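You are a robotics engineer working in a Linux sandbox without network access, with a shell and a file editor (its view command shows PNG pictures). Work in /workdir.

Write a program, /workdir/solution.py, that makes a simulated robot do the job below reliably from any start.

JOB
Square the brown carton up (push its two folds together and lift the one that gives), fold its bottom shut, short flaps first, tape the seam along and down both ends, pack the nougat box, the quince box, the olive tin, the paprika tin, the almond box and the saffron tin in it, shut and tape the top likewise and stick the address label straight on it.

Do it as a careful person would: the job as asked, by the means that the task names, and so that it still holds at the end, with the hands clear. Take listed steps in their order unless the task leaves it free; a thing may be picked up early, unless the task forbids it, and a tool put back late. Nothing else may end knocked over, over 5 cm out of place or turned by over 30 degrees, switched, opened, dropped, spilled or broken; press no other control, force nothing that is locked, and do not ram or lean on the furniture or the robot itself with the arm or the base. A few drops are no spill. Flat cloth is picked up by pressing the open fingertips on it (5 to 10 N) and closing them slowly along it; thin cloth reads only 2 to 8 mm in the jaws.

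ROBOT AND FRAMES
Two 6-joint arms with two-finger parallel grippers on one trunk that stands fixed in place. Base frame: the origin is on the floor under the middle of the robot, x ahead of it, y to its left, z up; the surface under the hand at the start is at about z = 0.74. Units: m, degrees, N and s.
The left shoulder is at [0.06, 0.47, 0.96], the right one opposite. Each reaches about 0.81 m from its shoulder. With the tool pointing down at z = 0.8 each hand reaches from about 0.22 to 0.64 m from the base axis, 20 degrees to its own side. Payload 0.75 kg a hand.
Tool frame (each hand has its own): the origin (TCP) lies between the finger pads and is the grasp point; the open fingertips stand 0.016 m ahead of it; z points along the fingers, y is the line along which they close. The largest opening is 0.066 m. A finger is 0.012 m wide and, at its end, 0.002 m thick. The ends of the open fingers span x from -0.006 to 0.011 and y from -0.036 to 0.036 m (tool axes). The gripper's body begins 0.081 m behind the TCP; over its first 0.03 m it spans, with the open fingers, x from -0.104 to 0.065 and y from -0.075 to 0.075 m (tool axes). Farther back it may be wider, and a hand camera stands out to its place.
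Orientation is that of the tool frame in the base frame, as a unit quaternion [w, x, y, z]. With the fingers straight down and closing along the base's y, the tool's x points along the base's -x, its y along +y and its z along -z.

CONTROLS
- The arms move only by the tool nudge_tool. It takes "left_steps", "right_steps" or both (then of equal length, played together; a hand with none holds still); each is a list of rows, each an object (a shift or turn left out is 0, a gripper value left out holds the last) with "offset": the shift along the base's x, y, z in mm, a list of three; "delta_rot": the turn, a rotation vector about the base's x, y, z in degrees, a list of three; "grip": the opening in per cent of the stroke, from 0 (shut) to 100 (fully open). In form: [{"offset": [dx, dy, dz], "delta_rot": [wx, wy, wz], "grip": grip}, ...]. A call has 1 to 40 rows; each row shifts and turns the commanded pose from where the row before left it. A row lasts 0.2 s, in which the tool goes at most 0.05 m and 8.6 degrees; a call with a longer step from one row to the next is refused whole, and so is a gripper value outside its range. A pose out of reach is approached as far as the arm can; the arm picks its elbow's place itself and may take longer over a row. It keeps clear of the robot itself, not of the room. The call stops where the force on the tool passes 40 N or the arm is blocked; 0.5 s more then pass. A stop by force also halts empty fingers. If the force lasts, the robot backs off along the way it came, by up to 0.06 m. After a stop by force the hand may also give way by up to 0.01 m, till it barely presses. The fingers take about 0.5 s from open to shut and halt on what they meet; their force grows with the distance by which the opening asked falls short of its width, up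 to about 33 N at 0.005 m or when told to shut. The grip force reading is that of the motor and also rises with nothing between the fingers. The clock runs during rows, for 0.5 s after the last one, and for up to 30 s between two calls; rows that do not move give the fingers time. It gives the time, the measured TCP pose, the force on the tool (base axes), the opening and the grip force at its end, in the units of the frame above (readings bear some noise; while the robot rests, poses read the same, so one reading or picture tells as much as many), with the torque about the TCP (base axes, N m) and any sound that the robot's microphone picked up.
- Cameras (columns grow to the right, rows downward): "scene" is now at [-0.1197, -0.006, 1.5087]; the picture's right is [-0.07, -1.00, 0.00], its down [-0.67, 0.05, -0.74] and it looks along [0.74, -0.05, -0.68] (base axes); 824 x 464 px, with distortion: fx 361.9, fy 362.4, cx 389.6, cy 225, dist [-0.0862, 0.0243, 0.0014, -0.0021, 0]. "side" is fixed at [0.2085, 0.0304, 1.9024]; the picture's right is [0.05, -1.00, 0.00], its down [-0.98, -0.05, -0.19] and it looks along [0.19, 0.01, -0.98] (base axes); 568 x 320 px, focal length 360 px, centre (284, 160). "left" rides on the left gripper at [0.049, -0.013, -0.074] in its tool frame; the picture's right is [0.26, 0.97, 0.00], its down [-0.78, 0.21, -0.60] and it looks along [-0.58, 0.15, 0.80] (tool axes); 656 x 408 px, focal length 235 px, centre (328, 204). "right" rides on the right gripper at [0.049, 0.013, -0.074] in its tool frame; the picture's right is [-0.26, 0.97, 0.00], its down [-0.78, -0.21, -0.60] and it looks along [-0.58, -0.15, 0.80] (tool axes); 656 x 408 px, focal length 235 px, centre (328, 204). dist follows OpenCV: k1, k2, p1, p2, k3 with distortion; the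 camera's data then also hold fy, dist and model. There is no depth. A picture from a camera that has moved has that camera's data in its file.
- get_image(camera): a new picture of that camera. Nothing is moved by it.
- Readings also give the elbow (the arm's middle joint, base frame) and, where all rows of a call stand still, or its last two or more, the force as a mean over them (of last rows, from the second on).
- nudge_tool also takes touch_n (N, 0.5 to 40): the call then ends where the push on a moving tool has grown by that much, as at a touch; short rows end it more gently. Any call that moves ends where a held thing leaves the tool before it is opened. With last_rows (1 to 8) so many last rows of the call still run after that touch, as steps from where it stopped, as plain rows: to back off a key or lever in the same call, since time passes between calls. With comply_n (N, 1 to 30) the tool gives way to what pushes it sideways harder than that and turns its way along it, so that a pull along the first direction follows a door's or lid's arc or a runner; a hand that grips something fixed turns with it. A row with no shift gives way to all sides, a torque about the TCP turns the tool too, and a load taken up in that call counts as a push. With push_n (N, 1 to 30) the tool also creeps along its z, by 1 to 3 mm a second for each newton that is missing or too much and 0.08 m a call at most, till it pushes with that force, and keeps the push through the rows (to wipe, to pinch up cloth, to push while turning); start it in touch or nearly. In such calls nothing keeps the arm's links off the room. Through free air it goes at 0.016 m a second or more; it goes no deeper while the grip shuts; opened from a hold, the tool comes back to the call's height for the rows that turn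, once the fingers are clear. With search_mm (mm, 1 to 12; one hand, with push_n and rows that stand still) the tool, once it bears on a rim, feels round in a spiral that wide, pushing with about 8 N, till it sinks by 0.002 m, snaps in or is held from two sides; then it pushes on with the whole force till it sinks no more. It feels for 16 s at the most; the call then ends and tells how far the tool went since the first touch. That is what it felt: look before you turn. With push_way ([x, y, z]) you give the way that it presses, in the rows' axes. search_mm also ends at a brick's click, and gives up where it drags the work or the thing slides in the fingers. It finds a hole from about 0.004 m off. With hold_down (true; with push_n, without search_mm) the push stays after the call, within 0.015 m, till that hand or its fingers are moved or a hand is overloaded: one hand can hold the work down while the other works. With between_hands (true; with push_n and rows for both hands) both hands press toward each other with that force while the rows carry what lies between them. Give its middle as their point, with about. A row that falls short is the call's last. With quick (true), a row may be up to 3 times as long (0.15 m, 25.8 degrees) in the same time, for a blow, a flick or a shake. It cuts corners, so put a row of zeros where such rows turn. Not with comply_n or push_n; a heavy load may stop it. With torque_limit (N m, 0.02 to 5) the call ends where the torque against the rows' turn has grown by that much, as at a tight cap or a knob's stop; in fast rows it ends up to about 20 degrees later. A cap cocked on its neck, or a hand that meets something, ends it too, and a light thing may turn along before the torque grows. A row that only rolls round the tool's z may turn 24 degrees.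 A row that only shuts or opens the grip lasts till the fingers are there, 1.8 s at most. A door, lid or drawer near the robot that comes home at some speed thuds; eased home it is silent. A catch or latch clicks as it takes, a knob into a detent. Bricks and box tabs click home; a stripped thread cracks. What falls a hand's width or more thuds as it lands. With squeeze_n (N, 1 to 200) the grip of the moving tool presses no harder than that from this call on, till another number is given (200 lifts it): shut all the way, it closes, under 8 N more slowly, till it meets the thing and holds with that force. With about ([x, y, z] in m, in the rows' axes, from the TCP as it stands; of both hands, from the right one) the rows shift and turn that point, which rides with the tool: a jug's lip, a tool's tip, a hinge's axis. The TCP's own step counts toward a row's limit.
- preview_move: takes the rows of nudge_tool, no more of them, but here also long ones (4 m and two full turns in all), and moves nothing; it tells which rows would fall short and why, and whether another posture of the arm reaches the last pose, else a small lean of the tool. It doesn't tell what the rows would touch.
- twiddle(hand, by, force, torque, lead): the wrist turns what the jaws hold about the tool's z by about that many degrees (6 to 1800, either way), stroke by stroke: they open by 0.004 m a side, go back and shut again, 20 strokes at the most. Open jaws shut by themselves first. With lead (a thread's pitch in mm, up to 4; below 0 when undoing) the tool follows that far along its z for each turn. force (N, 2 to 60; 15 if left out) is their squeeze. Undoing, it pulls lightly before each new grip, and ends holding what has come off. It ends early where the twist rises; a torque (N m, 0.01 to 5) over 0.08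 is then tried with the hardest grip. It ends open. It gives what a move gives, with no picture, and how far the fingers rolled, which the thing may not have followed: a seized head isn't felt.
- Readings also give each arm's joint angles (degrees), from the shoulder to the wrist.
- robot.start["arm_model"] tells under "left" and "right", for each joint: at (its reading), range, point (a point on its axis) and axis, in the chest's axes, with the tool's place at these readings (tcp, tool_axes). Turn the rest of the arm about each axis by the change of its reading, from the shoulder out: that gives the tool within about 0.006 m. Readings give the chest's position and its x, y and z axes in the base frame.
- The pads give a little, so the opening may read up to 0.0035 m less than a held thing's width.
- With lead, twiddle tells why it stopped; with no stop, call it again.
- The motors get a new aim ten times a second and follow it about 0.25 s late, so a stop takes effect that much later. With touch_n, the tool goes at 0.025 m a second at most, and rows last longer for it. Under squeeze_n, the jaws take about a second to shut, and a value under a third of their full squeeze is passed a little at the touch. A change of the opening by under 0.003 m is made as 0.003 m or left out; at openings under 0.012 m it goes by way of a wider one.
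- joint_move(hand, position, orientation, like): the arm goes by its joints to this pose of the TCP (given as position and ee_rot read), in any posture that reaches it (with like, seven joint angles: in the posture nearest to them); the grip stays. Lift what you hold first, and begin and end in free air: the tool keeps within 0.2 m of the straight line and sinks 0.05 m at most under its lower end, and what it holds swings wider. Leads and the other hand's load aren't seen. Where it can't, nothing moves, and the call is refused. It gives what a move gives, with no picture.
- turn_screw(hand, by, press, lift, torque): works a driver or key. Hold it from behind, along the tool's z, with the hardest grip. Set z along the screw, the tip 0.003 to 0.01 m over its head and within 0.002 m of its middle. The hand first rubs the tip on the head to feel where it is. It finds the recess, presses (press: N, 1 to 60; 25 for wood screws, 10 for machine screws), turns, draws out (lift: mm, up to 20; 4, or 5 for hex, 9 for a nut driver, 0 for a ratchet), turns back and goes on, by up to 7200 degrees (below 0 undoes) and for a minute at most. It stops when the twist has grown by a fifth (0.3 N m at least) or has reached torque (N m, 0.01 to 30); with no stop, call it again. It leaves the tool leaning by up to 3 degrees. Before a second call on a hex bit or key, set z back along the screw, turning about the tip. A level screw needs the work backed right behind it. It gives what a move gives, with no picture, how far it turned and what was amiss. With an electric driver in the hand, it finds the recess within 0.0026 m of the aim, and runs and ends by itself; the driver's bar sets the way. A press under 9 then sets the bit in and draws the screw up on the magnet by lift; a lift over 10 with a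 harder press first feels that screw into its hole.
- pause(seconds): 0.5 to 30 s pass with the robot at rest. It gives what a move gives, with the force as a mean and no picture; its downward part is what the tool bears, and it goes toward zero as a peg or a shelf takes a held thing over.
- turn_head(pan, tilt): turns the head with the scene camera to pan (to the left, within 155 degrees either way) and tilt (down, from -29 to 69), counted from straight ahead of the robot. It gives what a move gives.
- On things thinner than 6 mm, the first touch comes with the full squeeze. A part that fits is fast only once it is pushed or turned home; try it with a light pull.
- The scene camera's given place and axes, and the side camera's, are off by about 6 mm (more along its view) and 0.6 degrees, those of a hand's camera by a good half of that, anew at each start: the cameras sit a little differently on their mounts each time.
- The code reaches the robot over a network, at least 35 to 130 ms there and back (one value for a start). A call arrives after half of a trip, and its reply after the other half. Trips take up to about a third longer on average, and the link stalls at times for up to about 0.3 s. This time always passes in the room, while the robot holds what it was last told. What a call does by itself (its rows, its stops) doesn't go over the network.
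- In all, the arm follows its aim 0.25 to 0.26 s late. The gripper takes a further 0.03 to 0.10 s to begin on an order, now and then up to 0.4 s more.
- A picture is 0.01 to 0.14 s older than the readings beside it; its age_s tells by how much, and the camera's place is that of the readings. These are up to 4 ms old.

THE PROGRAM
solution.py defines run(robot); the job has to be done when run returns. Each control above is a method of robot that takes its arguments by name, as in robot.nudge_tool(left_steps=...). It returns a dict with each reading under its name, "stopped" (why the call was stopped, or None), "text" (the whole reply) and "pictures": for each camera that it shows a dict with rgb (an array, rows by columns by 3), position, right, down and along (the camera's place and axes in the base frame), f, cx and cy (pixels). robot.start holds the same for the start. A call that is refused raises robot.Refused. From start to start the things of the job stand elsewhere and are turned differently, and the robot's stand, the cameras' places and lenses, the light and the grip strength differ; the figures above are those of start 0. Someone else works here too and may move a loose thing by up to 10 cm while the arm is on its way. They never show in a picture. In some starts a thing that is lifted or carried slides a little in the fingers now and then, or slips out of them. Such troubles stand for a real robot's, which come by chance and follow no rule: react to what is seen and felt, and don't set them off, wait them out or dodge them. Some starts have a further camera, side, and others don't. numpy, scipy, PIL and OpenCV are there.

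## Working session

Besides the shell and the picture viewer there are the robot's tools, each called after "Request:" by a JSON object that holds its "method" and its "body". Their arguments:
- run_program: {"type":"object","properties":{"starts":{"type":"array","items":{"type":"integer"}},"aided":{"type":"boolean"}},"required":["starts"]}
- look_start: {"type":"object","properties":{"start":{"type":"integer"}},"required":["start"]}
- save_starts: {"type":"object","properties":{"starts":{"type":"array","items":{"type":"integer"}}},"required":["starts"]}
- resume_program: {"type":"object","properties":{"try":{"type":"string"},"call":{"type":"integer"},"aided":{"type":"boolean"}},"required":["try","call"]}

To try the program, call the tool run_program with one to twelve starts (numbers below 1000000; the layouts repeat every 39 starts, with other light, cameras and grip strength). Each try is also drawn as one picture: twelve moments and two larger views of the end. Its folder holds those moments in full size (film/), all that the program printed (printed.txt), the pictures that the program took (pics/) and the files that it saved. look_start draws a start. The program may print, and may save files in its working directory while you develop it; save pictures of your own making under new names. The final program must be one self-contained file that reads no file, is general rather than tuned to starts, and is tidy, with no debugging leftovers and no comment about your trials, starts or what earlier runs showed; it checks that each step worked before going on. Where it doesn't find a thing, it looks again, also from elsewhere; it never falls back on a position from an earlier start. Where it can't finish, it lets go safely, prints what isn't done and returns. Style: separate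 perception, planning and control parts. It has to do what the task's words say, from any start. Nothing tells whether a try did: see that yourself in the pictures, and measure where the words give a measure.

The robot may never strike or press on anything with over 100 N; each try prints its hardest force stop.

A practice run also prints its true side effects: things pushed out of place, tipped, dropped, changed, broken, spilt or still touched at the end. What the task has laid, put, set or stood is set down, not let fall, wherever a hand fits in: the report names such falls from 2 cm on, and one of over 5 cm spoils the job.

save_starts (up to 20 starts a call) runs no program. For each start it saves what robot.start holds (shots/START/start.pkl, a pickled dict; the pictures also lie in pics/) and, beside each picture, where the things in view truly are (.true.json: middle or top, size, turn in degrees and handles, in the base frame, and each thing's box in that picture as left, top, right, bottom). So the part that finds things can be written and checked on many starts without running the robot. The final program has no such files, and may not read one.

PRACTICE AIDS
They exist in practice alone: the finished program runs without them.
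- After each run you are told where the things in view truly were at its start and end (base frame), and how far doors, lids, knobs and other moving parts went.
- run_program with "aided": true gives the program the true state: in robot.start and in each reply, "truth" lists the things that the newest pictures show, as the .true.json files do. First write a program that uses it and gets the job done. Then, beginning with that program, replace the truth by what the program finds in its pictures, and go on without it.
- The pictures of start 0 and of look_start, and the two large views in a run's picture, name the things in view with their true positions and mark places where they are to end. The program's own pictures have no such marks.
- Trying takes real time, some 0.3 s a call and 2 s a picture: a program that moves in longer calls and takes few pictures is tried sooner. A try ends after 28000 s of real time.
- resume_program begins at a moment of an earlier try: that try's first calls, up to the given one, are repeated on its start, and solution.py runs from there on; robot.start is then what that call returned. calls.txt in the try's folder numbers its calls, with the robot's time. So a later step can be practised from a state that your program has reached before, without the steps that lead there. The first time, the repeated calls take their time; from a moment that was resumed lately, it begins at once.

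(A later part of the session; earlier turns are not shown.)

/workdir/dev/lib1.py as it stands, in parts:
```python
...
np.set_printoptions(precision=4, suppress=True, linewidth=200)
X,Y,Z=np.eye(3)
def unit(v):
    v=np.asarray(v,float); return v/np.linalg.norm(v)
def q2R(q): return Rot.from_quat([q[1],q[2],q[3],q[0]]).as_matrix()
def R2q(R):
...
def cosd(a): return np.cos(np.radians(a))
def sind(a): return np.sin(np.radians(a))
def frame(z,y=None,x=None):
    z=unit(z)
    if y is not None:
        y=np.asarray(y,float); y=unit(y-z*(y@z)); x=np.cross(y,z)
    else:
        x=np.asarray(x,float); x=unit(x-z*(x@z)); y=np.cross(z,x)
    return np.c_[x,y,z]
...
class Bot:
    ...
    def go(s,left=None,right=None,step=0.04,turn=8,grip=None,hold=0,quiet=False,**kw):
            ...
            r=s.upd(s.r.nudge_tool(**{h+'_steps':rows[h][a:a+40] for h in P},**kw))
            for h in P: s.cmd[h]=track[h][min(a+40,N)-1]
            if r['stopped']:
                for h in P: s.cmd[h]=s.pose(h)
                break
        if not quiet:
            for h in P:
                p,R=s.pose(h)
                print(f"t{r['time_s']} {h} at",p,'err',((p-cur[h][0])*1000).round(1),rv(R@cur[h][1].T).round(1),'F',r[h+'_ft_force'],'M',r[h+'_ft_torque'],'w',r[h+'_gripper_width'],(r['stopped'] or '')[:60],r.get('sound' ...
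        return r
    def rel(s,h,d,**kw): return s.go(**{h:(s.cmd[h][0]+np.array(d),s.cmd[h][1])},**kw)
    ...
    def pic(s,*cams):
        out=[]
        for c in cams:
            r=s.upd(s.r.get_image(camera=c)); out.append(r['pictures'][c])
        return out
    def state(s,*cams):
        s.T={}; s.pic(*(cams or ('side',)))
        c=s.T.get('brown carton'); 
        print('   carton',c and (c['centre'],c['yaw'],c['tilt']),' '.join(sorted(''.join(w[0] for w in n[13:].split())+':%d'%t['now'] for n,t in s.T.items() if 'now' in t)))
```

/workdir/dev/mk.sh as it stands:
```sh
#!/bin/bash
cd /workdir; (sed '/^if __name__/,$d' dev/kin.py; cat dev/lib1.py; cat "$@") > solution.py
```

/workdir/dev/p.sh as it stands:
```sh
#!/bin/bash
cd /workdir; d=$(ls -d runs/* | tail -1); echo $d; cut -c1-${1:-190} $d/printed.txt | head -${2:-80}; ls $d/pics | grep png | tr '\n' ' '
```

Request:
{"method": "resume_program", "body": {"try": "007_start17", "call": 20, "aided": true}}

```text
start 17: the program ran to its end; ended at 47 s after 40 calls; force stops 0; side effects: parcel left is still touched; picture: runs/009_start17/film.png
truly, at the start (base frame, m): brown carton middle [0.406, 0.068, 0.742], turned -90.0 degrees; nougat box middle [0.415, 0.449, 0.762], turned 79.0 degrees; brown carton inside top [0.363, 0.068, 0.813], turned -90.0 degrees; quince box middle [0.484, 0.383, 0.767], turned 79.0 degrees; olive tin middle [0.503, 0.485, 0.765], turned 79.0 degrees; paprika tin middle [0.56, 0.358, 0.77], turned 79.0 degrees; almond box middle [0.582, 0.469, 0.768], turned 79.0 degrees; saffron tin middle [0.634, 0.401, 0.762], turned 79.0 degrees; address label middle [0.437, -0.415, 0.815], turned -90.0 degrees; brown carton back bottom flap middle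 [0.322, -0.072, 0.751], turned to 0.0 degrees (shut 90.0, open 0.0); brown carton front bottom flap middle [0.322, 0.068, 0.742], turned to 0.0 degrees (shut 90.0, open 0.0); brown carton left bottom flap middle [0.326, 0.103, 0.748], turned to 0.0 degrees (shut 90.0, open 0.0); brown carton back wall middle [0.405, -0.072, 0.751], turned to 178.0 degrees (shut 90.0, open 0.0); brown carton left wall middle [0.406, 0.103, 0.748], turned to 2.0 degrees (shut 90.0, open 0.0); goods board middle [0.513, 0.43, 0.745], turned 79.0 degrees; brown carton back top flap middle [0.489, -0.072, 0.751], turned to 0.0 degrees (shut 90.0, open 0.0)
truly, at the end (base frame, m): brown carton middle [0.398, 0.118, 0.742], turned -90.0 degrees; nougat box middle [0.415, 0.449, 0.762], turned 79.0 degrees; brown carton inside top [0.356, 0.118, 0.814], turned -90.0 degrees; quince box middle [0.484, 0.383, 0.767], turned 79.0 degrees; olive tin middle [0.503, 0.485, 0.765], turned 79.0 degrees; paprika tin middle [0.56, 0.358, 0.77], turned 79.0 degrees; almond box middle [0.582, 0.469, 0.768], turned 79.0 degrees; saffron tin middle [0.634, 0.401, 0.762], turned 79.0 degrees; address label middle [0.437, -0.415, 0.815], turned -90.0 degrees; brown carton left wall middle [0.398, 0.153, 0.748], turned to 2.0 degrees (shut 90.0, open 0.0); brown carton left bottom flap middle [0.318, 0.153, 0.748], turned to 0.1 degrees (shut 90.0, open 0.0); brown carton left top flap middle [0.478, 0.153, 0.748], turned to 0.0 degrees (shut 90.0, open 0.0); brown carton front bottom flap middle [0.314, 0.117, 0.742], turned to -0.0 degrees (shut 90.0, open 0.0); brown carton front top flap middle [0.482, 0.118, 0.742], turned to 0.3 degrees (shut 90.0, open 0.0); brown carton back wall middle [0.398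, -0.022, 0.751], turned to 178.0 degrees (shut 90.0, open 0.0); brown carton back bottom flap middle [0.314, -0.022, 0.75], turned to 0.1 degrees (shut 90.0, open 0.0)
truly, parts that move: brown carton back bottom flap turns from 90 (shut) to 0 (open) degrees: 0 at the start, 0 to 0.1 on the way, 0.1 at the end; brown carton front bottom flap turns from 90 (shut) to 0 (open) degrees: 0 at the start, 0 to 0 on the way, -0 at the end; brown carton left bottom flap turns from 90 (shut) to 0 (open) degrees: 0 at the start, 0 to 0.1 on the way, 0.1 at the end; brown carton back wall turns from 90 (shut) to 0 (open) degrees: 178 at the start, 177.5 to 178 on the way, 178 at the end; brown carton left wall turns from 90 (shut) to 0 (open) degrees: 2 at the start, 2 to 2.5 on the way, 2 at the end; brown carton back top flap turns from 90 (shut) to 0 (open) degrees: 0 at the start, 0 to 0 on the way, 0 at the end; brown carton right wall turns from 90 (shut) to 0 (open) degrees: 2 at the start, 2 to 2.5 on the way, 2 at the end; brown carton left top flap turns from 90 (shut) to 0 (open) degrees: 0 at the start, 0 to 0 on the way, 0 at the end
.11] w 0.065  
   carton ([0.393, 0.139, 0.742], -91.0, 0) bw:178 lbf:0 ltf:0 lw:2 rbf:0 rtf:0 rw:2
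t27.7 left at [0.3966 0.253  0.7594] err [ 4.  25.7 -0.7] [ 1.  -0.3  1. ] F [-5.8, 15.7, 8.5] M [0.16, -0.19, -0.39] w 0.0655  
t27.7 right at [ 0.3947 -0.1106  0.7576] err [  2.7 -23.1   0.5] [-1.6  0.8 -0. ] F [-12.5, -20.8, 13.5] M [-0.27, -0.35, 0.19] w 0.0642  
   carton ([0.395, 0.14, 0.743], -90.0, 0) bw:178 lbf:0 ltf:0 lw:2 rbf:0 rtf:0 rw:2
t28.8 right at [ 0.3966 -0.1106  0.7585] err [  4.6 -23.3  -5.9] [-1.7  0.7 -0.4] F [-3.1, -15.3, 0.7] M [-0.17, 0.03, 0.44] w 0.0658  
   carton ([0.397, 0.14, 0.742], -90.0, 0) btf:0 bw:177 lbf:0 ltf:0 lw:2 rbf:0 rw:2
t29.8 right at [ 0.3983 -0.1105  0.7599] err [  6.3 -23.8 -11.8] [-2.   0.7 -0. ] F [-0.3, -12.9, -0.8] M [-0.07, -0.09, 0.37] w 0.0658  
   carton ([0.397, 0.14, 0.743], -90.0, 0) btf:0 bw:177 lbf:0 ltf:0 lw:2 rbf:0 rw:2
t30.8 right at [ 0.3978 -0.1111  0.7631] err [  5.7 -25.7 -18.3] [-2.4  1.3 -0.3] F [0.4, -9.5, -2.4] M [-0.09, -0.07, 0.33] w 0.0658  
   carton ([0.397, 0.14, 0.743], -90.0, 1) btf:0 bw:177 lbf:0 ltf:0 lw:2 rbf:0 rw:2
t32.2 right at [ 0.3915 -0.0902  0.7932] err [ -0.7 -11.1 -11.8] [-1.3  0.8  0.2] F [-1.1, 0.5, -2.3] M [-0.09, -0.05, 0.07] w 0.066  
   carton ([0.398, 0.118, 0.742], -90.0, 0) bbf:0 bw:178 lbf:0 ltf:0 lw:2 rbf:0 rw:2
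t34.0 right at [ 0.3907 -0.0602  0.8344] err [ -1.9  -5.4 -12.7] [-1.1  0.9  0.3] F [-0.5, -0.8, -1.9] M [0.03, -0.03, 0.01] w 0.066  
   carton ([0.398, 0.118, 0.742], -90.0, 0) bbf:0 bw:178 lbf:0 ltf:0 lw:2 rbf:0 rw:2
t35.8 right at [ 0.3925 -0.0209  0.8773] err [-0.7 -3.4 -1. ] [-0.1 -0.1  0.3] F [-2.0, -3.5, -0.5] M [0.02, -0.03, 0.04] w 0.066  
   carton ([0.398, 0.118, 0.742], -90.0, 0) bw:178 fbf:0 ftf:0 lbf:0 ltf:0 lw:2 rw:2
t37.5 right at [0.3958 0.0246 0.8933] err [ 1.8 -3.6 -1.7] [-0.3 -0.2  0.4] F [-3.7, -5.3, -0.3] M [0.05, 0.01, 0.02] w 0.066  
   carton ([0.398, 0.118, 0.742], -90.0, 0) bw:178 fbf:0 ftf:0 lbf:0 ltf:0 lw:2 rw:2
t38.9 right at [0.3964 0.0495 0.895 ] err [ 1.9 -3.  -2.1] [-0.3 -0.1  0.4] F [-3.1, -5.6, -0.1] M [0.05, -0.05, 0.02] w 0.066  
   carton ([0.398, 0.118, 0.742], -90.0, 0) btf:0 bw:178 fbf:0 ftf:0 lbf:0 ltf:0 lw:2
t40.9 right at [0.3928 0.0054 0.9153] err [ -0.8   2.9 -11.8] [-1.2  0.4  0.3] F [3.5, 5.1, -0.5] M [-0.04, 0.01, -0.02] w 0.066  
   carton ([0.398, 0.118, 0.742], -90.0, 0) bw:178 fbf:0 ftf:0 lbf:0 ltf:0 lw:2 rw:2
   carton ([0.398, 0.118, 0.742], -90.0, 0) bw:178 fbf:0 ftf:0 lbf:0 ltf:0 lw:2 rw:2
```

```bash
cd /workdir; cat > tmp/e.py <<'E'
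def run(robot):
    b=Bot(robot); b.state(); c=b.T['brown carton']; C=np.array(c['centre']); u=np.array([cosd(c['yaw']),sind(c['yaw']),0]); v=np.cross(Z,u)
    RR=b.cmd['right'][1]
    b.rel('left',u*0.018,step=0.01)
    b.rel('right',-u*0.06,touch_n=6)
    b.go(left=(b.cmd['left'][0]+u*0.016,None),right=(b.cmd['right'][0]-u*0.016+Z*0.006,None),step=0.005,hold=2); b.state('side')
    for i in range(7):
        r=b.go(left=(b.cmd['left'][0]+u*0.006+Z*0.001,None),right=(b.cmd['right'][0]-u*0.006+Z*0.001,None),hold=2); b.state('side')
        print(b.T['brown carton left wall'])
        if r['stopped'] or b.T['brown carton left wall']['now']>6: break
    b.pic('left','right','scene')
E
dev/mk.sh tmp/e.py
```

```text
(no output)
```

Request:
{"method": "resume_program", "body": {"try": "007_start17", "call": 20, "aided": true}}

```text
start 17: the program ran to its end; ended at 35 s after 22 calls; force stops 0; side effects: parcel is still touched; parcel back is still touched; parcel left is still touched; picture: runs/010_start17/film.png
truly, at the start (base frame, m): brown carton middle [0.406, 0.068, 0.742], turned -90.0 degrees; nougat box middle [0.415, 0.449, 0.762], turned 79.0 degrees; brown carton inside top [0.363, 0.068, 0.813], turned -90.0 degrees; quince box middle [0.484, 0.383, 0.767], turned 79.0 degrees; olive tin middle [0.503, 0.485, 0.765], turned 79.0 degrees; paprika tin middle [0.56, 0.358, 0.77], turned 79.0 degrees; almond box middle [0.582, 0.469, 0.768], turned 79.0 degrees; saffron tin middle [0.634, 0.401, 0.762], turned 79.0 degrees; address label middle [0.437, -0.415, 0.815], turned -90.0 degrees; brown carton back bottom flap middle [0.322, -0.072, 0.751], turned to 0.0 degrees (shut 90.0, open 0.0); brown carton front bottom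 flap middle [0.322, 0.068, 0.742], turned to 0.0 degrees (shut 90.0, open 0.0); brown carton left bottom flap middle [0.326, 0.103, 0.748], turned to 0.0 degrees (shut 90.0, open 0.0); brown carton back wall middle [0.405, -0.072, 0.751], turned to 178.0 degrees (shut 90.0, open 0.0); brown carton left wall middle [0.406, 0.103, 0.748], turned to 2.0 degrees (shut 90.0, open 0.0); goods board middle [0.513, 0.43, 0.745], turned 79.0 degrees; brown carton back top flap middle [0.489, -0.072, 0.751], turned to 0.0 degrees (shut 90.0, open 0.0)
truly, at the end (base frame, m): brown carton middle [0.411, 0.133, 0.743], turned -86.0 degrees; nougat box middle [0.415, 0.449, 0.762], turned 79.0 degrees; brown carton inside top [0.37, 0.13, 0.814], turned -86.0 degrees; quince box middle [0.484, 0.383, 0.767], turned 79.0 degrees; olive tin middle [0.503, 0.485, 0.765], turned 79.0 degrees; paprika tin middle [0.56, 0.358, 0.77], turned 79.0 degrees; almond box middle [0.582, 0.469, 0.768], turned 79.0 degrees; saffron tin middle [0.634, 0.401, 0.762], turned 79.0 degrees; address label middle [0.437, -0.415, 0.815], turned -90.0 degrees; brown carton right wall middle [0.425, -0.041, 0.744], turned to 2.0 degrees (shut 90.0, open 0.0); brown carton left wall middle [0.409, 0.168, 0.749], turned to 2.0 degrees (shut 90.0, open 0.0); brown carton back wall middle [0.422, -0.006, 0.75], turned to 178.0 degrees (shut 90.0, open 0.0); brown carton left top flap middle [0.488, 0.174, 0.749], turned to 0.0 degrees (shut 90.0, open 0.0); brown carton right bottom flap middle [0.345, -0.047, 0.744], turned to 0.0 degrees (shut 90.0, open 0.0); brown carton left bottom flap middle [0.329, 0.162, 0.75], turned to 0.0 degrees (shut 90.0, open 0.0); brown carton back top flap middle [0.506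, 0.0, 0.75], turned to 0.0 degrees (shut 90.0, open 0.0)
truly, parts that move: brown carton back bottom flap turns from 90 (shut) to 0 (open) degrees: 0 at the start, 0 to 0 on the way, 0 at the end; brown carton front bottom flap turns from 90 (shut) to 0 (open) degrees: 0 at the start, 0 to 0 on the way, 0 at the end; brown carton left bottom flap turns from 90 (shut) to 0 (open) degrees: 0 at the start, 0 to 0 on the way, 0 at the end; brown carton back wall turns from 90 (shut) to 0 (open) degrees: 178 at the start, 178 to 178 on the way, 178 at the end; brown carton left wall turns from 90 (shut) to 0 (open) degrees: 2 at the start, 2 to 2 on the way, 2 at the end; brown carton back top flap turns from 90 (shut) to 0 (open) degrees: 0 at the start, 0 to 0 on the way, 0 at the end; brown carton right wall turns from 90 (shut) to 0 (open) degrees: 2 at the start, 2 to 2 on the way, 2 at the end; brown carton left top flap turns from 90 (shut) to 0 (open) degrees: 0 at the start, 0 to 0 on the way, 0 at the end
at [ 0.4092 -0.1053  0.7633] err [ 16.2 -28.1  -3.3] [-1.5  0.1 -2.1] F [-4.5, -17.5, 6.4] M [-0.17, 0.08, -0.14] w 0.066  
   carton ([0.399, 0.138, 0.743], -88.0, 1) bw:178 lbf:0 ltf:0 lw:2 rbf:0 rtf:0 rw:2
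{'name': 'brown carton left wall', 'centre': [0.398, 0.173, 0.749], 'moves': 'turns', 'axis': [-1.0, -0.04, 0.0], 'pivot': [0.401, 0.103, 0.749], 'now': 2.0, 'shut_open': [90.0, 0.0]}
t31.0 left at [0.401  0.2505 0.7596] err [ 8.7 39.2 -4.5] [1.8 0.1 2.5] F [-6.8, 23.6, 6.0] M [0.21, -0.11, -0.25] w 0.0658  
t31.0 right at [ 0.4121 -0.1052  0.7636] err [ 19. -34.  -4.] [-1.9 -0.  -2. ] F [-4.4, -22.6, 7.7] M [-0.26, 0.13, 0.12] w 0.066  
   carton ([0.401, 0.138, 0.742], -88.0, 0) bw:178 lbf:0 ltf:0 lw:2 rbf:0 rtf:0 rw:2
{'name': 'brown carton left wall', 'centre': [0.4, 0.173, 0.749], 'moves': 'turns', 'axis': [-1.0, -0.04, 0.0], 'pivot': [0.403, 0.103, 0.749], 'now': 2.0, 'shut_open': [90.0, 0.0]}
t32.3 left at [0.4034 0.2486 0.7598] err [11.2 43.3 -5.3] [1.9 0.4 3.5] F [-6.6, 23.3, 5.3] M [0.23, -0.4, 0.0] w 0.0658  
t32.3 right at [ 0.42   -0.1048  0.7638] err [ 26.8 -39.6  -4.8] [-2.   0.2 -3.9] F [-2.2, -21.1, 5.7] M [-0.32, 0.04, -0.42] w 0.066  
   carton ([0.405, 0.136, 0.743], -87.0, 0) bw:178 lbf:0 ltf:0 lw:2 rbf:0 rtf:0 rw:2
{'name': 'brown carton left wall', 'centre': [0.404, 0.171, 0.749], 'moves': 'turns', 'axis': [-1.0, -0.06, 0.0], 'pivot': [0.407, 0.101, 0.749], 'now': 2.0, 'shut_open': [90.0, 0.0]}
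t33.6 left at [0.4048 0.247  0.7608] err [12.7 47.7 -5.3] [2.  0.4 4.1] F [-7.5, 25.8, 3.9] M [0.25, -0.44, 0.17] w 0.0658  
t33.6 right at [ 0.4256 -0.1051  0.7635] err [ 32.3 -45.9  -6.1] [-2.2  0.2 -4.7] F [-3.2, -24.5, 5.8] M [-0.3, 0.03, -0.55] w 0.066  
   carton ([0.408, 0.135, 0.743], -86.0, 1) bw:178 lbf:0 ltf:0 lw:2 rbf:0 rtf:0 rw:2
{'name': 'brown carton left wall', 'centre': [0.406, 0.17, 0.75], 'moves': 'turns', 'axis': [-1.0, -0.07, 0.0], 'pivot': [0.411, 0.1, 0.75], 'now': 2.0, 'shut_open': [90.0, 0.0]}
t34.9 left at [0.4066 0.2457 0.76  ] err [14.6 52.4 -7.1] [2.3 0.6 4.6] F [-8.2, 27.7, 3.4] M [0.31, -0.51, 0.22] w 0.0658  
t34.9 right at [ 0.4306 -0.1054  0.764 ] err [ 37.2 -52.2  -6.6] [-2.4  0.3 -5.4] F [-2.5, -26.8, 5.9] M [-0.31, 0.01, -0.62] w 0.066  
   carton ([0.411, 0.133, 0.743], -86.0, 0) bw:178 lbf:0 ltf:0 lw:2 rbf:0 rtf:0 rw:2
{'name': 'brown carton left wall', 'centre': [0.409, 0.168, 0.749], 'moves': 'turns', 'axis': [-1.0, -0.08, 0.0], 'pivot': [0.414, 0.098, 0.749], 'now': 2.0, 'shut_open': [90.0, 0.0]}
```

```bash
cd /workdir; dev/p.sh | head -14
```

```text
runs/010_start17
   carton ([0.392, 0.137, 0.742], -91.0, 0) lbf:0 ltf:0 lw:2 rbf:0 rtf:0 rw:2
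t21.4 left at [0.3908 0.2543 0.7609] err [-2.2  3.   0.8] [ 0.2 -0.  -0.2] F [-2.4, 1.4, 1.3] M [-0.02, 0.02, -0.06] w 0.066  
t24.1 right at [ 0.3924 -0.1112  0.7576] err [  3.  -25.4   0.4] [-0.3  0.4 -1. ] F [-0.5, -0.2, 4.6] M [-0.11, -0.08, -0.07] w 0.0655 stopped in row 2 (right hand): the force on the tool ch
t25.9 left at [0.3939 0.2511 0.7607] err [ 1.2 15.8  0.6] [0.7 0.1 1.1] F [-2.4, 6.7, 0.9] M [0.08, -0.03, 0.04] w 0.0658  
t25.9 right at [ 0.3979 -0.107   0.7628] err [  5.2 -11.8  -0.8] [-0.5 -0.2 -0.8] F [-3.1, -7.8, 1.0] M [-0.04, -0.06, -0.2] w 0.066  
   carton ([0.392, 0.138, 0.743], -89.0, 1) bw:178 lbf:0 ltf:0 lw:2 rbf:0 rtf:0 rw:2
t27.2 left at [0.3949 0.2511 0.7599] err [ 2.3 21.8 -1.2] [0.8 0.2 1.6] F [-3.9, 11.3, 2.3] M [0.05, -0.09, 0.04] w 0.0658  
t27.2 right at [ 0.4009 -0.1058  0.763 ] err [  8.1 -16.6  -1.6] [-0.8 -0.  -1.2] F [-2.7, -10.6, 2.7] M [-0.1, -0.02, -0.22] w 0.066  
   carton ([0.394, 0.138, 0.742], -89.0, 0) bw:178 lbf:0 ltf:0 lw:2 rbf:0 rtf:0 rw:2
{'name': 'brown carton left wall', 'centre': [0.393, 0.174, 0.749], 'moves': 'turns', 'axis': [-1.0, -0.03, 0.0], 'pivot': [0.395, 0.104, 0.749], 'now': 2.0, 'shut_open': [90.0, 0.0]}
t28.4 left at [0.3973 0.2511 0.7599] err [ 4.8 27.8 -2.2] [1.2 0.1 2. ] F [-4.6, 15.7, 3.2] M [0.1, -0.21, 0.01] w 0.0658  
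t28.4 right at [ 0.4045 -0.1057  0.763 ] err [ 11.6 -22.5  -2.6] [-1.3  0.1 -1.6] F [-3.8, -14.1, 5.4] M [-0.11, 0.03, -0.14] w 0.066  
   carton ([0.396, 0.138, 0.742], -88.0, 0) bw:178 lbf:0 ltf:0 lw:2 rbf:0 rtf:0 rw:2
```

```bash
cd /workdir; cat > tmp/e.py <<'E'
def tip(p,R): return (np.array(p)-R[:,2]*0.016,R)
def run(robot):
    b=Bot(robot); b.state(); c=b.T['brown carton']; C=np.array(c['centre']); u=np.array([cosd(c['yaw']),sind(c['yaw']),0]); v=np.cross(Z,u); C[2]=0.74
    b.rel('right',[0,0,0.06])
    RR=frame(-Z*cosd(35)-u*sind(35),x=-v)
    R0=C+u*0.265
    o=RR[:,1]*0.016*np.sign(RR[2,1])
    b.go(right=tip(R0+Z*0.06+o,RR),grip=48)
    b.go(right=tip(R0+Z*0.015+o,RR))
    b.rel('right',[0,0,-0.04],touch_n=4)
    b.rel('left',u*0.018,step=0.01)
    b.rel('right',-u*0.06,touch_n=5);  b.state('side','right')
    b.rel('right',-u*0.006);  b.state('side','right')
    p0=b.cmd['right'][0]
    for th in (4,8,12,16,20,30,40,60,80):
        b.go(right=(p0+0.14*(Z*sind(th)+u*(cosd(th)-1)),RR),step=0.005); b.state('side','scene','right')
    b.rel('right',u*0.05+Z*0.03,step=0.01); b.state('side','scene')
    robot.pause(seconds=5); b.state()
E
dev/mk.sh tmp/e.py
```

```text
(no output)
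```

Request:
{"method": "resume_program", "body": {"try": "007_start17", "call": 20, "aided": true}}

```text
start 17: the program ran to its end; ended at 54 s after 53 calls; force stops 0; side effects: none; picture: runs/011_start17/film.png
truly, at the start (base frame, m): brown carton middle [0.406, 0.068, 0.742], turned -90.0 degrees; nougat box middle [0.415, 0.449, 0.762], turned 79.0 degrees; brown carton inside top [0.363, 0.068, 0.813], turned -90.0 degrees; quince box middle [0.484, 0.383, 0.767], turned 79.0 degrees; olive tin middle [0.503, 0.485, 0.765], turned 79.0 degrees; paprika tin middle [0.56, 0.358, 0.77], turned 79.0 degrees; almond box middle [0.582, 0.469, 0.768], turned 79.0 degrees; saffron tin middle [0.634, 0.401, 0.762], turned 79.0 degrees; address label middle [0.437, -0.415, 0.815], turned -90.0 degrees; brown carton back bottom flap middle [0.322, -0.072, 0.751], turned to 0.0 degrees (shut 90.0, open 0.0); brown carton front bottom flap middle [0.322, 0.068, 0.742], turned to 0.0 degrees (shut 90.0, open 0.0); brown carton left bottom flap middle [0.326, 0.103, 0.748], turned to 0.0 degrees (shut 90.0, open 0.0); brown carton back wall middle [0.405, -0.072, 0.751], turned to 178.0 degrees (shut 90.0, open 0.0); brown carton left wall middle [0.406, 0.103, 0.748], turned to 2.0 degrees (shut 90.0, open 0.0); goods board middle [0.513, 0.43, 0.745], turned 79.0 degrees; brown carton back top flap middle [0.489, -0.072, 0.751], turned to 0.0 degrees (shut 90.0, open 0.0)
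truly, at the end (base frame, m): brown carton middle [0.392, 0.137, 0.742], turned -91.0 degrees; nougat box middle [0.415, 0.449, 0.762], turned 79.0 degrees; brown carton inside top [0.35, 0.138, 0.813], turned -91.0 degrees; quince box middle [0.484, 0.383, 0.767], turned 79.0 degrees; olive tin middle [0.503, 0.485, 0.765], turned 79.0 degrees; paprika tin middle [0.56, 0.358, 0.77], turned 79.0 degrees; almond box middle [0.582, 0.469, 0.768], turned 79.0 degrees; saffron tin middle [0.634, 0.401, 0.762], turned 79.0 degrees; address label middle [0.437, -0.415, 0.815], turned -90.0 degrees; brown carton left wall middle [0.392, 0.172, 0.748], turned to 2.0 degrees (shut 90.0, open 0.0); brown carton left bottom flap middle [0.312, 0.173, 0.748], turned to 0.0 degrees (shut 90.0, open 0.0); brown carton left top flap middle [0.472, 0.172, 0.748], turned to 0.0 degrees (shut 90.0, open 0.0); brown carton front bottom flap middle [0.308, 0.138, 0.742], turned to 0.0 degrees (shut 90.0, open 0.0); brown carton front top flap middle [0.476, 0.136, 0.742], turned to 0.0 degrees (shut 90.0, open 0.0); brown carton back wall middle [0.39, -0.003, 0.751], turned to 178.0 degrees (shut 90.0, open 0.0); brown carton back top flap middle [0.474, -0.003, 0.751], turned to 0.0 degrees (shut 90.0, open 0.0)
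truly, parts that move: brown carton back bottom flap turns from 90 (shut) to 0 (open) degrees: 0 at the start, 0 to 0 on the way, 0 at the end; brown carton front bottom flap turns from 90 (shut) to 0 (open) degrees: 0 at the start, 0 to 0 on the way, 0 at the end; brown carton left bottom flap turns from 90 (shut) to 0 (open) degrees: 0 at the start, 0 to 0 on the way, 0 at the end; brown carton back wall turns from 90 (shut) to 0 (open) degrees: 178 at the start, 178 to 178 on the way, 178 at the end; brown carton left wall turns from 90 (shut) to 0 (open) degrees: 2 at the start, 2 to 2 on the way, 2 at the end; brown carton back top flap turns from 90 (shut) to 0 (open) degrees: 0 at the start, 0 to 0 on the way, 0 at the end; brown carton right wall turns from 90 (shut) to 0 (open) degrees: 2 at the start, 2 to 2 on the way, 2 at the end; brown carton left top flap turns from 90 (shut) to 0 (open) degrees: 0 at the start, 0 to 0 on the way, 0 at the end
 rtf:0 rw:2
t30.5 right at [ 0.3859 -0.1207  0.7598] err [-2.4 -4.3 -0.4] [-0.1  0.2  0.1] F [-0.9, -0.7, 0.4] M [0.01, 0.03, 0.03] w 0.032  
   carton ([0.392, 0.137, 0.742], -91.0, 0) bw:178 lbf:0 ltf:0 lw:2 rbf:0 rtf:0 rw:2
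t31.8 right at [ 0.3829 -0.1188  0.762 ] err [-5.4 -2.7 -8. ] [-0.8  1.   0.1] F [2.8, 1.2, -1.8] M [-0.02, 0.02, 0.0] w 0.032  
   carton ([0.392, 0.137, 0.742], -91.0, 0) bw:178 lbf:0 ltf:0 lw:2 rbf:0 rtf:0 rw:2
t33.1 right at [ 0.3844 -0.1181  0.7722] err [-3.9 -3.1 -7.5] [-0.7  0.6  0.1] F [1.6, 0.8, -1.5] M [0.0, -0.08, -0.02] w 0.032  
   carton ([0.392, 0.137, 0.742], -91.0, 0) bw:178 lbf:0 ltf:0 lw:2 rbf:0 rtf:0 rw:2
t34.4 right at [ 0.3846 -0.1183  0.7802] err [-3.8 -5.  -9.1] [-0.8  0.8  0. ] F [0.2, 0.7, -2.4] M [0.02, -0.02, 0.01] w 0.032  
   carton ([0.392, 0.137, 0.742], -91.0, 0) bw:178 lbf:0 ltf:0 lw:2 rbf:0 rtf:0 rw:2
t35.6 right at [ 0.3843 -0.1186  0.7876] err [ -4.1  -7.6 -11.2] [-1.   1.1 -0.2] F [1.2, -0.4, -2.0] M [0.0, -0.07, -0.02] w 0.032  
   carton ([0.392, 0.137, 0.742], -91.0, 0) bw:178 lbf:0 ltf:0 lw:2 rbf:0 rtf:0 rw:2
t36.9 right at [ 0.384  -0.1153  0.7967] err [ -4.5  -7.3 -11.4] [-1.   1.1 -0.2] F [-0.4, 0.1, -1.8] M [-0.03, -0.05, -0.02] w 0.032  
   carton ([0.392, 0.137, 0.742], -91.0, 0) bw:178 lbf:0 ltf:0 lw:2 rbf:0 rtf:0 rw:2
t38.8 right at [ 0.3843 -0.1038  0.8181] err [ -4.3  -6.2 -12.1] [-1.   1.1 -0.1] F [-0.2, -0.5, -3.0] M [0.01, -0.07, 0.02] w 0.032  
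   carton ([0.392, 0.137, 0.742], -91.0, 0) bw:178 lbf:0 ltf:0 lw:2 rbf:0 rtf:0 rw:2
t40.7 right at [ 0.3843 -0.0898  0.8374] err [ -4.6  -6.1 -12.8] [-1.2  1.1 -0.1] F [0.2, -0.1, -1.8] M [0.0, -0.04, 0.03] w 0.032  
   carton ([0.392, 0.137, 0.742], -91.0, 0) bw:178 fbf:0 lbf:0 ltf:0 lw:2 rbf:0 rtf:0 rw:2
t43.6 right at [ 0.3879 -0.0514  0.8742] err [-1.6 -5.  -7.2] [-0.8  0.6 -0. ] F [-1.6, -1.1, -0.5] M [0.0, -0.07, 0.03] w 0.032  
   carton ([0.392, 0.137, 0.742], -91.0, 0) btf:0 bw:178 fbf:0 ftf:0 lbf:0 ltf:0 lw:2 rw:2
t46.5 right at [ 0.3896 -0.0044  0.8945] err [-0.7 -3.7 -3.6] [-0.6  0.1 -0.1] F [-1.9, -4.7, 0.3] M [0.02, -0.03, 0.01] w 0.032  
   carton ([0.392, 0.137, 0.742], -91.0, 0) btf:0 bw:178 fbf:0 ftf:0 lbf:0 ltf:0 lw:2
t48.6 right at [ 0.388  -0.0485  0.9181] err [ -1.5   2.2 -10. ] [-1.   0.7  0. ] F [2.3, 2.7, 0.3] M [-0.02, -0.04, -0.04] w 0.032  
   carton ([0.392, 0.137, 0.742], -91.0, 0) btf:0 bw:178 fbf:0 ftf:0 lbf:0 ltf:0 lw:2
   carton ([0.392, 0.137, 0.742], -91.0, 0) btf:0 bw:178 fbf:0 ftf:0 lbf:0 ltf:0 lw:2
```

```bash
cd /workdir; dev/p.sh | head -16
```

```text
runs/011_start17
   carton ([0.392, 0.137, 0.742], -91.0, 0) lbf:0 ltf:0 lw:2 rbf:0 rtf:0 rw:2
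t21.4 right at [ 0.3843 -0.1487  0.8082] err [-4.1 -2.9 -9. ] [-0.6  1.  -0.1] F [-0.7, -0.5, -2.4] M [0.03, 0.01, 0.0] w 0.066  
t24.4 right at [ 0.3872 -0.1255  0.8159] err [-0.2 -1.5 -6.4] [-1.8  0.5 -0.1] F [2.6, 1.4, -1.5] M [-0.02, -0.06, 0.09] w 0.032  
t25.4 right at [ 0.3895 -0.1235  0.7828] err [2.1 0.5 5.5] [-1.  -0.1 -0.5] F [-0.3, -0.6, 1.8] M [0.03, 0.06, 0.0] w 0.032  
t27.4 right at [ 0.3881 -0.1252  0.7593] err [ 0.7 -1.2 22. ] [-1.2  0.4 -0.6] F [1.3, 1.3, 2.8] M [0.03, -0.02, 0.06] w 0.0315 stopped in row 1 (right hand): the force on the tool changed 
t28.3 left at [0.3912 0.2545 0.7611] err [-1.8  3.2  1. ] [ 0.2 -0.  -0. ] F [-2.5, 1.1, 0.8] M [-0.05, -0.03, -0.02] w 0.066  
t29.5 right at [ 0.3882 -0.1224  0.7602] err [ -0.9 -57.2   0.9] [-0.1 -0.3  0.2] F [1.2, 2.1, -0.5] M [-0.03, -0.06, -0.05] w 0.032 stopped in row 1 (right hand): the force on the tool chan
   carton ([0.392, 0.137, 0.742], -91.0, 0) bw:178 lbf:0 ltf:0 lw:2 rbf:0 rtf:0 rw:2
t30.5 right at [ 0.3859 -0.1207  0.7598] err [-2.4 -4.3 -0.4] [-0.1  0.2  0.1] F [-0.9, -0.7, 0.4] M [0.01, 0.03, 0.03] w 0.032  
   carton ([0.392, 0.137, 0.742], -91.0, 0) bw:178 lbf:0 ltf:0 lw:2 rbf:0 rtf:0 rw:2
t31.8 right at [ 0.3829 -0.1188  0.762 ] err [-5.4 -2.7 -8. ] [-0.8  1.   0.1] F [2.8, 1.2, -1.8] M [-0.02, 0.02, 0.0] w 0.032  
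   carton ([0.392, 0.137, 0.742], -91.0, 0) bw:178 lbf:0 ltf:0 lw:2 rbf:0 rtf:0 rw:2
t33.1 right at [ 0.3844 -0.1181  0.7722] err [-3.9 -3.1 -7.5] [-0.7  0.6  0.1] F [1.6, 0.8, -1.5] M [0.0, -0.08, -0.02] w 0.032  
   carton ([0.392, 0.137, 0.742], -91.0, 0) bw:178 lbf:0 ltf:0 lw:2 rbf:0 rtf:0 rw:2
t34.4 right at [ 0.3846 -0.1183  0.7802] err [-3.8 -5.  -9.1] [-0.8  0.8  0. ] F [0.2, 0.7, -2.4] M [0.02, -0.02, 0.01] w 0.032  
```

```bash
cd /workdir; python3 - <<'E'
s=open('tmp/e.py').read()
s=s.replace("b.rel('right',-u*0.06,touch_n=5);  b.state('side','right')\n    b.rel('right',-u*0.006);","b.rel('right',-u*0.025,step=0.01);  b.state('side','right')\n    b.rel('right',-u*0.01);")
s=s.replace("(4,8,12,16,20,30,40,60,80)","(4,8,12,20,30,40,60,80)")
open('tmp/e.py','w').write(s)
s=open('dev/lib1.py').read()
s=s.replace("X,Y,Z=np.eye(3)","X,Y,Z=np.eye(3)\nimport builtins\ndef print(*a):\n    with open('log.txt','a') as f: builtins.print(*a,file=f)")
s=s.replace("""'M',r[h+'_ft_torque'],""","")
open('dev/lib1.py','w').write(s)
E
sed -i 's/printed.txt/log.txt/' dev/p.sh; dev/mk.sh tmp/e.py
```

```text
(no output)
```

Request:
{"method": "resume_program", "body": {"try": "007_start17", "call": 20, "aided": true}}

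```text
start 17: the program ran to its end; ended at 54 s after 49 calls; force stops 0; side effects: parcel right is still touched; picture: runs/012_start17/film.png
truly, at the start (base frame, m): brown carton middle [0.406, 0.068, 0.742], turned -90.0 degrees; nougat box middle [0.415, 0.449, 0.762], turned 79.0 degrees; brown carton inside top [0.363, 0.068, 0.813], turned -90.0 degrees; quince box middle [0.484, 0.383, 0.767], turned 79.0 degrees; olive tin middle [0.503, 0.485, 0.765], turned 79.0 degrees; paprika tin middle [0.56, 0.358, 0.77], turned 79.0 degrees; almond box middle [0.582, 0.469, 0.768], turned 79.0 degrees; saffron tin middle [0.634, 0.401, 0.762], turned 79.0 degrees; address label middle [0.437, -0.415, 0.815], turned -90.0 degrees; brown carton back bottom flap middle [0.322, -0.072, 0.751], turned to 0.0 degrees (shut 90.0, open 0.0); brown carton front bottom flap middle [0.322, 0.068, 0.742], turned to 0.0 degrees (shut 90.0, open 0.0); brown carton left bottom flap middle [0.326, 0.103, 0.748], turned to 0.0 degrees (shut 90.0, open 0.0); brown carton back wall middle [0.405, -0.072, 0.751], turned to 178.0 degrees (shut 90.0, open 0.0); brown carton left wall middle [0.406, 0.103, 0.748], turned to 2.0 degrees (shut 90.0, open 0.0); goods board middle [0.513, 0.43, 0.745], turned 79.0 degrees; brown carton back top flap middle [0.489, -0.072, 0.751], turned to 0.0 degrees (shut 90.0, open 0.0)
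truly, at the end (base frame, m): brown carton middle [0.398, 0.136, 0.8], turned -90.0 degrees; nougat box middle [0.415, 0.449, 0.762], turned 79.0 degrees; brown carton inside top [0.356, 0.176, 0.86], turned -90.0 degrees; quince box middle [0.484, 0.383, 0.767], turned 79.0 degrees; olive tin middle [0.503, 0.485, 0.765], turned 79.0 degrees; paprika tin middle [0.56, 0.358, 0.77], turned 79.0 degrees; almond box middle [0.582, 0.469, 0.768], turned 79.0 degrees; saffron tin middle [0.634, 0.401, 0.762], turned 79.0 degrees; address label middle [0.437, -0.415, 0.815], turned -90.0 degrees; brown carton right wall middle [0.398, -0.008, 0.9], turned to 2.0 degrees (shut 90.0, open 0.0); brown carton back wall middle [0.398, 0.025, 0.886], turned to 178.0 degrees (shut 90.0, open 0.0); brown carton right bottom flap middle [0.318, -0.007, 0.9], turned to 0.0 degrees (shut 90.0, open 0.0); brown carton right top flap middle [0.478, -0.008, 0.9], turned to 0.0 degrees (shut 90.0, open 0.0); brown carton left wall middle [0.398, 0.169, 0.786], turned to 2.0 degrees (shut 90.0, open 0.0); brown carton back bottom flap middle [0.314, 0.025, 0.886], turned to 0.0 degrees (shut 90.0, open 0.0); brown carton back top flap middle [0.482, 0.025, 0.886], turned to 0.0 degrees (shut 90.0, open 0.0)
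truly, parts that move: brown carton back bottom flap turns from 90 (shut) to 0 (open) degrees: 0 at the start, 0 to 0 on the way, 0 at the end; brown carton front bottom flap turns from 90 (shut) to 0 (open) degrees: 0 at the start, 0 to 0 on the way, 0 at the end; brown carton left bottom flap turns from 90 (shut) to 0 (open) degrees: 0 at the start, 0 to 0 on the way, 0 at the end; brown carton back wall turns from 90 (shut) to 0 (open) degrees: 178 at the start, 178 to 178 on the way, 178 at the end; brown carton left wall turns from 90 (shut) to 0 (open) degrees: 2 at the start, 2 to 2 on the way, 2 at the end; brown carton back top flap turns from 90 (shut) to 0 (open) degrees: 0 at the start, 0 to 0 on the way, 0 at the end; brown carton right wall turns from 90 (shut) to 0 (open) degrees: 2 at the start, 2 to 2 on the way, 2 at the end; brown carton left top flap turns from 90 (shut) to 0 (open) degrees: 0 at the start, -0.4 to 0 on the way, -0.4 at the end
```

```bash
cd /workdir; dev/p.sh 150
```

```text
runs/012_start17
   carton ([0.392, 0.137, 0.742], -91.0, 0) lbf:0 ltf:0 lw:2 rbf:0 rtf:0 rw:2
t21.4 right at [ 0.3843 -0.1487  0.8082] err [-4.1 -2.9 -9. ] [-0.6  1.  -0.1] F [-0.7, -0.5, -2.4] w 0.066  
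t24.4 right at [ 0.3866 -0.1253  0.816 ] err [-0.8 -1.3 -6.3] [-1.9  0.5  0.2] F [2.6, 1.4, -1.5] w 0.032  
t25.4 right at [ 0.3895 -0.1232  0.7827] err [2.1 0.8 5.4] [-1.  -0.2 -0.4] F [0.1, -0.3, 1.7] w 0.032  
t27.3 right at [ 0.3875 -0.1247  0.7593] err [ 0.1 -0.7 22. ] [-1.2  0.6 -0.4] F [0.7, 1.2, 2.6] w 0.0315 stopped in row 1 (right hand): the force on 
t28.3 left at [0.3913 0.2549 0.7605] err [-1.7  3.6  0.4] [ 0.2 -0.  -0.2] F [-3.0, 1.4, 1.7] w 0.066  
t29.5 right at [ 0.3854 -0.1016  0.7607] err [-2.5 -1.9  1.4] [-0.2 -0.4  0.1] F [-2.1, -2.0, 0.6] w 0.032  
   carton ([0.392, 0.137, 0.742], -91.0, 0) bw:178 lbf:0 ltf:0 lw:2 rbf:0 rtf:0 rw:2
t30.5 right at [ 0.387  -0.0943  0.7595] err [-1.1 -4.6  0.2] [-0.3 -0.3 -0.1] F [-3.6, -4.2, 2.6] w 0.032  
   carton ([0.392, 0.141, 0.742], -91.0, 0) bw:178 lbf:0 ltf:0 lw:2 rbf:0 rtf:0 rw:2
t31.7 right at [ 0.387  -0.0937  0.7599] err [-1.1 -4.3 -9.2] [-1.3  0.2 -0.4] F [2.3, -1.2, -2.2] w 0.0322  
   carton ([0.392, 0.142, 0.742], -91.0, 0) bw:178 lbf:0 ltf:0 lw:2 rbf:0 rtf:0 rw:2
t33.0 right at [ 0.3878 -0.0929  0.7682] err [ -0.3  -4.6 -10.6] [-1.2  0.2 -0.3] F [2.4, -1.2, -2.1] w 0.0325  
   carton ([0.392, 0.142, 0.744], -91.0, 1) bw:178 lbf:0 ltf:0 lw:2 rbf:0 rtf:0 rw:2
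t34.3 right at [ 0.388  -0.0931  0.7774] err [ -0.2  -6.5 -11. ] [-1.2  0.3 -0.5] F [1.0, -0.4, -3.0] w 0.0322  
   carton ([0.392, 0.142, 0.747], -91.0, 3) bw:178 lbf:0 ltf:0 lw:2 rbf:0 rtf:0 rw:2
t36.0 right at [ 0.3882 -0.0916  0.7935] err [ -0.1 -10.3 -13.7] [-1.5  0.7 -0.8] F [0.2, -3.3, -2.7] w 0.0322  
   carton ([0.392, 0.142, 0.752], -91.0, 6) bw:178 lbf:0 ltf:0 lw:2 rbf:0 rtf:0 rw:2
t37.9 right at [ 0.3877 -0.0798  0.8146] err [ -0.7  -8.8 -14.7] [-1.5  0.8 -0.7] F [-0.7, -1.3, -2.9] w 0.0322  
   carton ([0.392, 0.144, 0.762], -91.0, 10) bw:178 lbf:0 ltf:0 lw:2 rbf:0 rtf:0 rw:2
t39.8 right at [ 0.3874 -0.0637  0.8351] err [ -1.3  -6.7 -14.2] [-1.5  0.6 -0.6] F [1.3, -1.9, -3.0] w 0.0322  
   carton ([0.393, 0.146, 0.771], -90.0, 16) bw:178 lbf:0 ltf:0 lw:2 rbf:0 rtf:0 rw:2
t42.7 right at [ 0.3909 -0.0241  0.8772] err [ 1.6 -4.4 -3.3] [-0.6 -0.2 -0.3] F [-2.4, -4.0, 0.7] w 0.0322  
   carton ([0.395, 0.153, 0.789], -90.0, 26) bbf:0 btf:0 bw:178 lw:2 rbf:0 rtf:0 rw:2
t46.0 right at [0.3909 0.0232 0.8939] err [ 0.8 -2.8 -3.3] [-0.9 -0.4  0.1] F [-4.0, -4.3, 0.7] w 0.033  
   carton ([0.401, 0.159, 0.801], -90.0, 34) bbf:0 btf:0 bw:178 lbf:0 ltf:0 lw:2 rbf:0 rtf:0 rw:2
t48.1 right at [ 0.3895 -0.0212  0.9135] err [  0.2   2.8 -13.7] [-1.4  0.7  0. ] F [2.6, 3.3, -1.6] w 0.0307  
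   carton ([0.398, 0.136, 0.8], -90.0, 34) bbf:0 btf:0 bw:178 lbf:0 ltf:0 lw:2 rbf:0
   carton ([0.398, 0.136, 0.8], -90.0, 34) bbf:0 btf:0 bw:178 lbf:0 ltf:0 lw:2 rbf:0
026_side.png 035_side.png 036_right.png 038_side.png 039_right.png 041_side.png 042_scene.png 043_right.png 045_side.png 046_scene.png 047_right.png 049_side.png 050_scene.png 051_right.png 053_side.png 054_scene.png 055_right.png 057_side.png 058_scene.png 059_right.png 061_side.png 062_scene.png 063_right.png 065_side.png 066_scene.png 067_right.png 069_side.png 070_scene.png 071_right.png 073_side.png 074_scene.png 077_side.png 
```

```bash
cd /workdir; cat > tmp/e.py <<'E'
def run(robot):
    b=Bot(robot); b.state(); c=b.T['brown carton']; C=np.array(c['centre']); u=np.array([cosd(c['yaw']),sind(c['yaw']),0]); v=np.cross(Z,u); C[2]=0.74
    b.go(left=(b.cmd['left'][0]+Z*0.06,None),right=(b.cmd['right'][0]+Z*0.06,None))
    for h,F,s in (('left',C-u*0.105,1),('right',C+u*0.245,-1)):
        for az,t in ((40,42),(75,42)):
            d=u*s*cosd(az)+v*sind(az); R=frame(-Z*cosd(t)+d*sind(t),x=-Z)
            tgt=F-v*(0.05 if az<60 else 0.118)
            p=tgt+d*0.0+Z*0.036
            b.go(**{h:(p+Z*0.03,R)}); b.go(**{h:(p,R)}); b.pic(h)
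        b.rel(h,Z*0.1)
E
dev/mk.sh tmp/e.py
```

```text
(no output)
```

Request:
{"method": "resume_program", "body": {"try": "007_start17", "call": 20, "aided": true}}

```text
start 17: the program ran to its end; ended at 34 s after 16 calls; force stops 0; side effects: none; picture: runs/013_start17/film.png
truly, at the start (base frame, m): brown carton middle [0.406, 0.068, 0.742], turned -90.0 degrees; nougat box middle [0.415, 0.449, 0.762], turned 79.0 degrees; brown carton inside top [0.363, 0.068, 0.813], turned -90.0 degrees; quince box middle [0.484, 0.383, 0.767], turned 79.0 degrees; olive tin middle [0.503, 0.485, 0.765], turned 79.0 degrees; paprika tin middle [0.56, 0.358, 0.77], turned 79.0 degrees; almond box middle [0.582, 0.469, 0.768], turned 79.0 degrees; saffron tin middle [0.634, 0.401, 0.762], turned 79.0 degrees; address label middle [0.437, -0.415, 0.815], turned -90.0 degrees; brown carton back bottom flap middle [0.322, -0.072, 0.751], turned to 0.0 degrees (shut 90.0, open 0.0); brown carton front bottom flap middle [0.322, 0.068, 0.742], turned to 0.0 degrees (shut 90.0, open 0.0); brown carton left bottom flap middle [0.326, 0.103, 0.748], turned to 0.0 degrees (shut 90.0, open 0.0); brown carton back wall middle [0.405, -0.072, 0.751], turned to 178.0 degrees (shut 90.0, open 0.0); brown carton left wall middle [0.406, 0.103, 0.748], turned to 2.0 degrees (shut 90.0, open 0.0); goods board middle [0.513, 0.43, 0.745], turned 79.0 degrees; brown carton back top flap middle [0.489, -0.072, 0.751], turned to 0.0 degrees (shut 90.0, open 0.0)
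truly, at the end (base frame, m): brown carton middle [0.399, 0.134, 0.742], turned -92.0 degrees; nougat box middle [0.415, 0.449, 0.762], turned 79.0 degrees; brown carton inside top [0.357, 0.136, 0.813], turned -92.0 degrees; quince box middle [0.484, 0.383, 0.767], turned 79.0 degrees; olive tin middle [0.503, 0.485, 0.765], turned 79.0 degrees; paprika tin middle [0.56, 0.358, 0.77], turned 79.0 degrees; almond box middle [0.582, 0.469, 0.768], turned 79.0 degrees; saffron tin middle [0.634, 0.401, 0.762], turned 79.0 degrees; address label middle [0.437, -0.415, 0.815], turned -90.0 degrees; brown carton right bottom flap middle [0.314, -0.038, 0.744], turned to 0.1 degrees (shut 90.0, open 0.0); brown carton right wall middle [0.394, -0.041, 0.744], turned to 2.0 degrees (shut 90.0, open 0.0); brown carton left bottom flap middle [0.32, 0.172, 0.748], turned to 0.2 degrees (shut 90.0, open 0.0); brown carton back wall middle [0.395, -0.005, 0.751], turned to 178.0 degrees (shut 90.0, open 0.0); brown carton back bottom flap middle [0.311, -0.003, 0.75], turned to 0.4 degrees (shut 90.0, open 0.0); brown carton left wall middle [0.4, 0.169, 0.748], turned to 2.0 degrees (shut 90.0, open 0.0); brown carton front bottom flap middle [0.315, 0.137, 0.742], turned to 0.2 degrees (shut 90.0, open 0.0)
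truly, parts that move: brown carton back bottom flap turns from 90 (shut) to 0 (open) degrees: 0 at the start, 0 to 0.4 on the way, 0.4 at the end; brown carton front bottom flap turns from 90 (shut) to 0 (open) degrees: 0 at the start, 0 to 0.2 on the way, 0.2 at the end; brown carton left bottom flap turns from 90 (shut) to 0 (open) degrees: 0 at the start, 0 to 0.4 on the way, 0.2 at the end; brown carton back wall turns from 90 (shut) to 0 (open) degrees: 178 at the start, 178 to 178 on the way, 178 at the end; brown carton left wall turns from 90 (shut) to 0 (open) degrees: 2 at the start, 2 to 2 on the way, 2 at the end; brown carton back top flap turns from 90 (shut) to 0 (open) degrees: 0 at the start, 0 to 0 on the way, 0 at the end; brown carton right wall turns from 90 (shut) to 0 (open) degrees: 2 at the start, 2 to 2 on the way, 2 at the end; brown carton left top flap turns from 90 (shut) to 0 (open) degrees: 0 at the start, 0 to 0 on the way, 0 at the end
```

```bash
cd /workdir; d=$(ls -d runs/* | tail -1); python3 - $(ls $d/pics/*.png | tail -4) <<'E'
import sys
from PIL import Image
W=Image.new('RGB',(1800,1100))
for i,f in enumerate(sys.argv[1:]):
    W.paste(Image.open(f).crop((180,30,480,213)).resize((900,549),Image.BICUBIC).point(lambda v:255*(v/255)**0.6),(900*(i%2),550*(i//2)))
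W.save('tmp/a.png')
E
```

```text
(no output)
```

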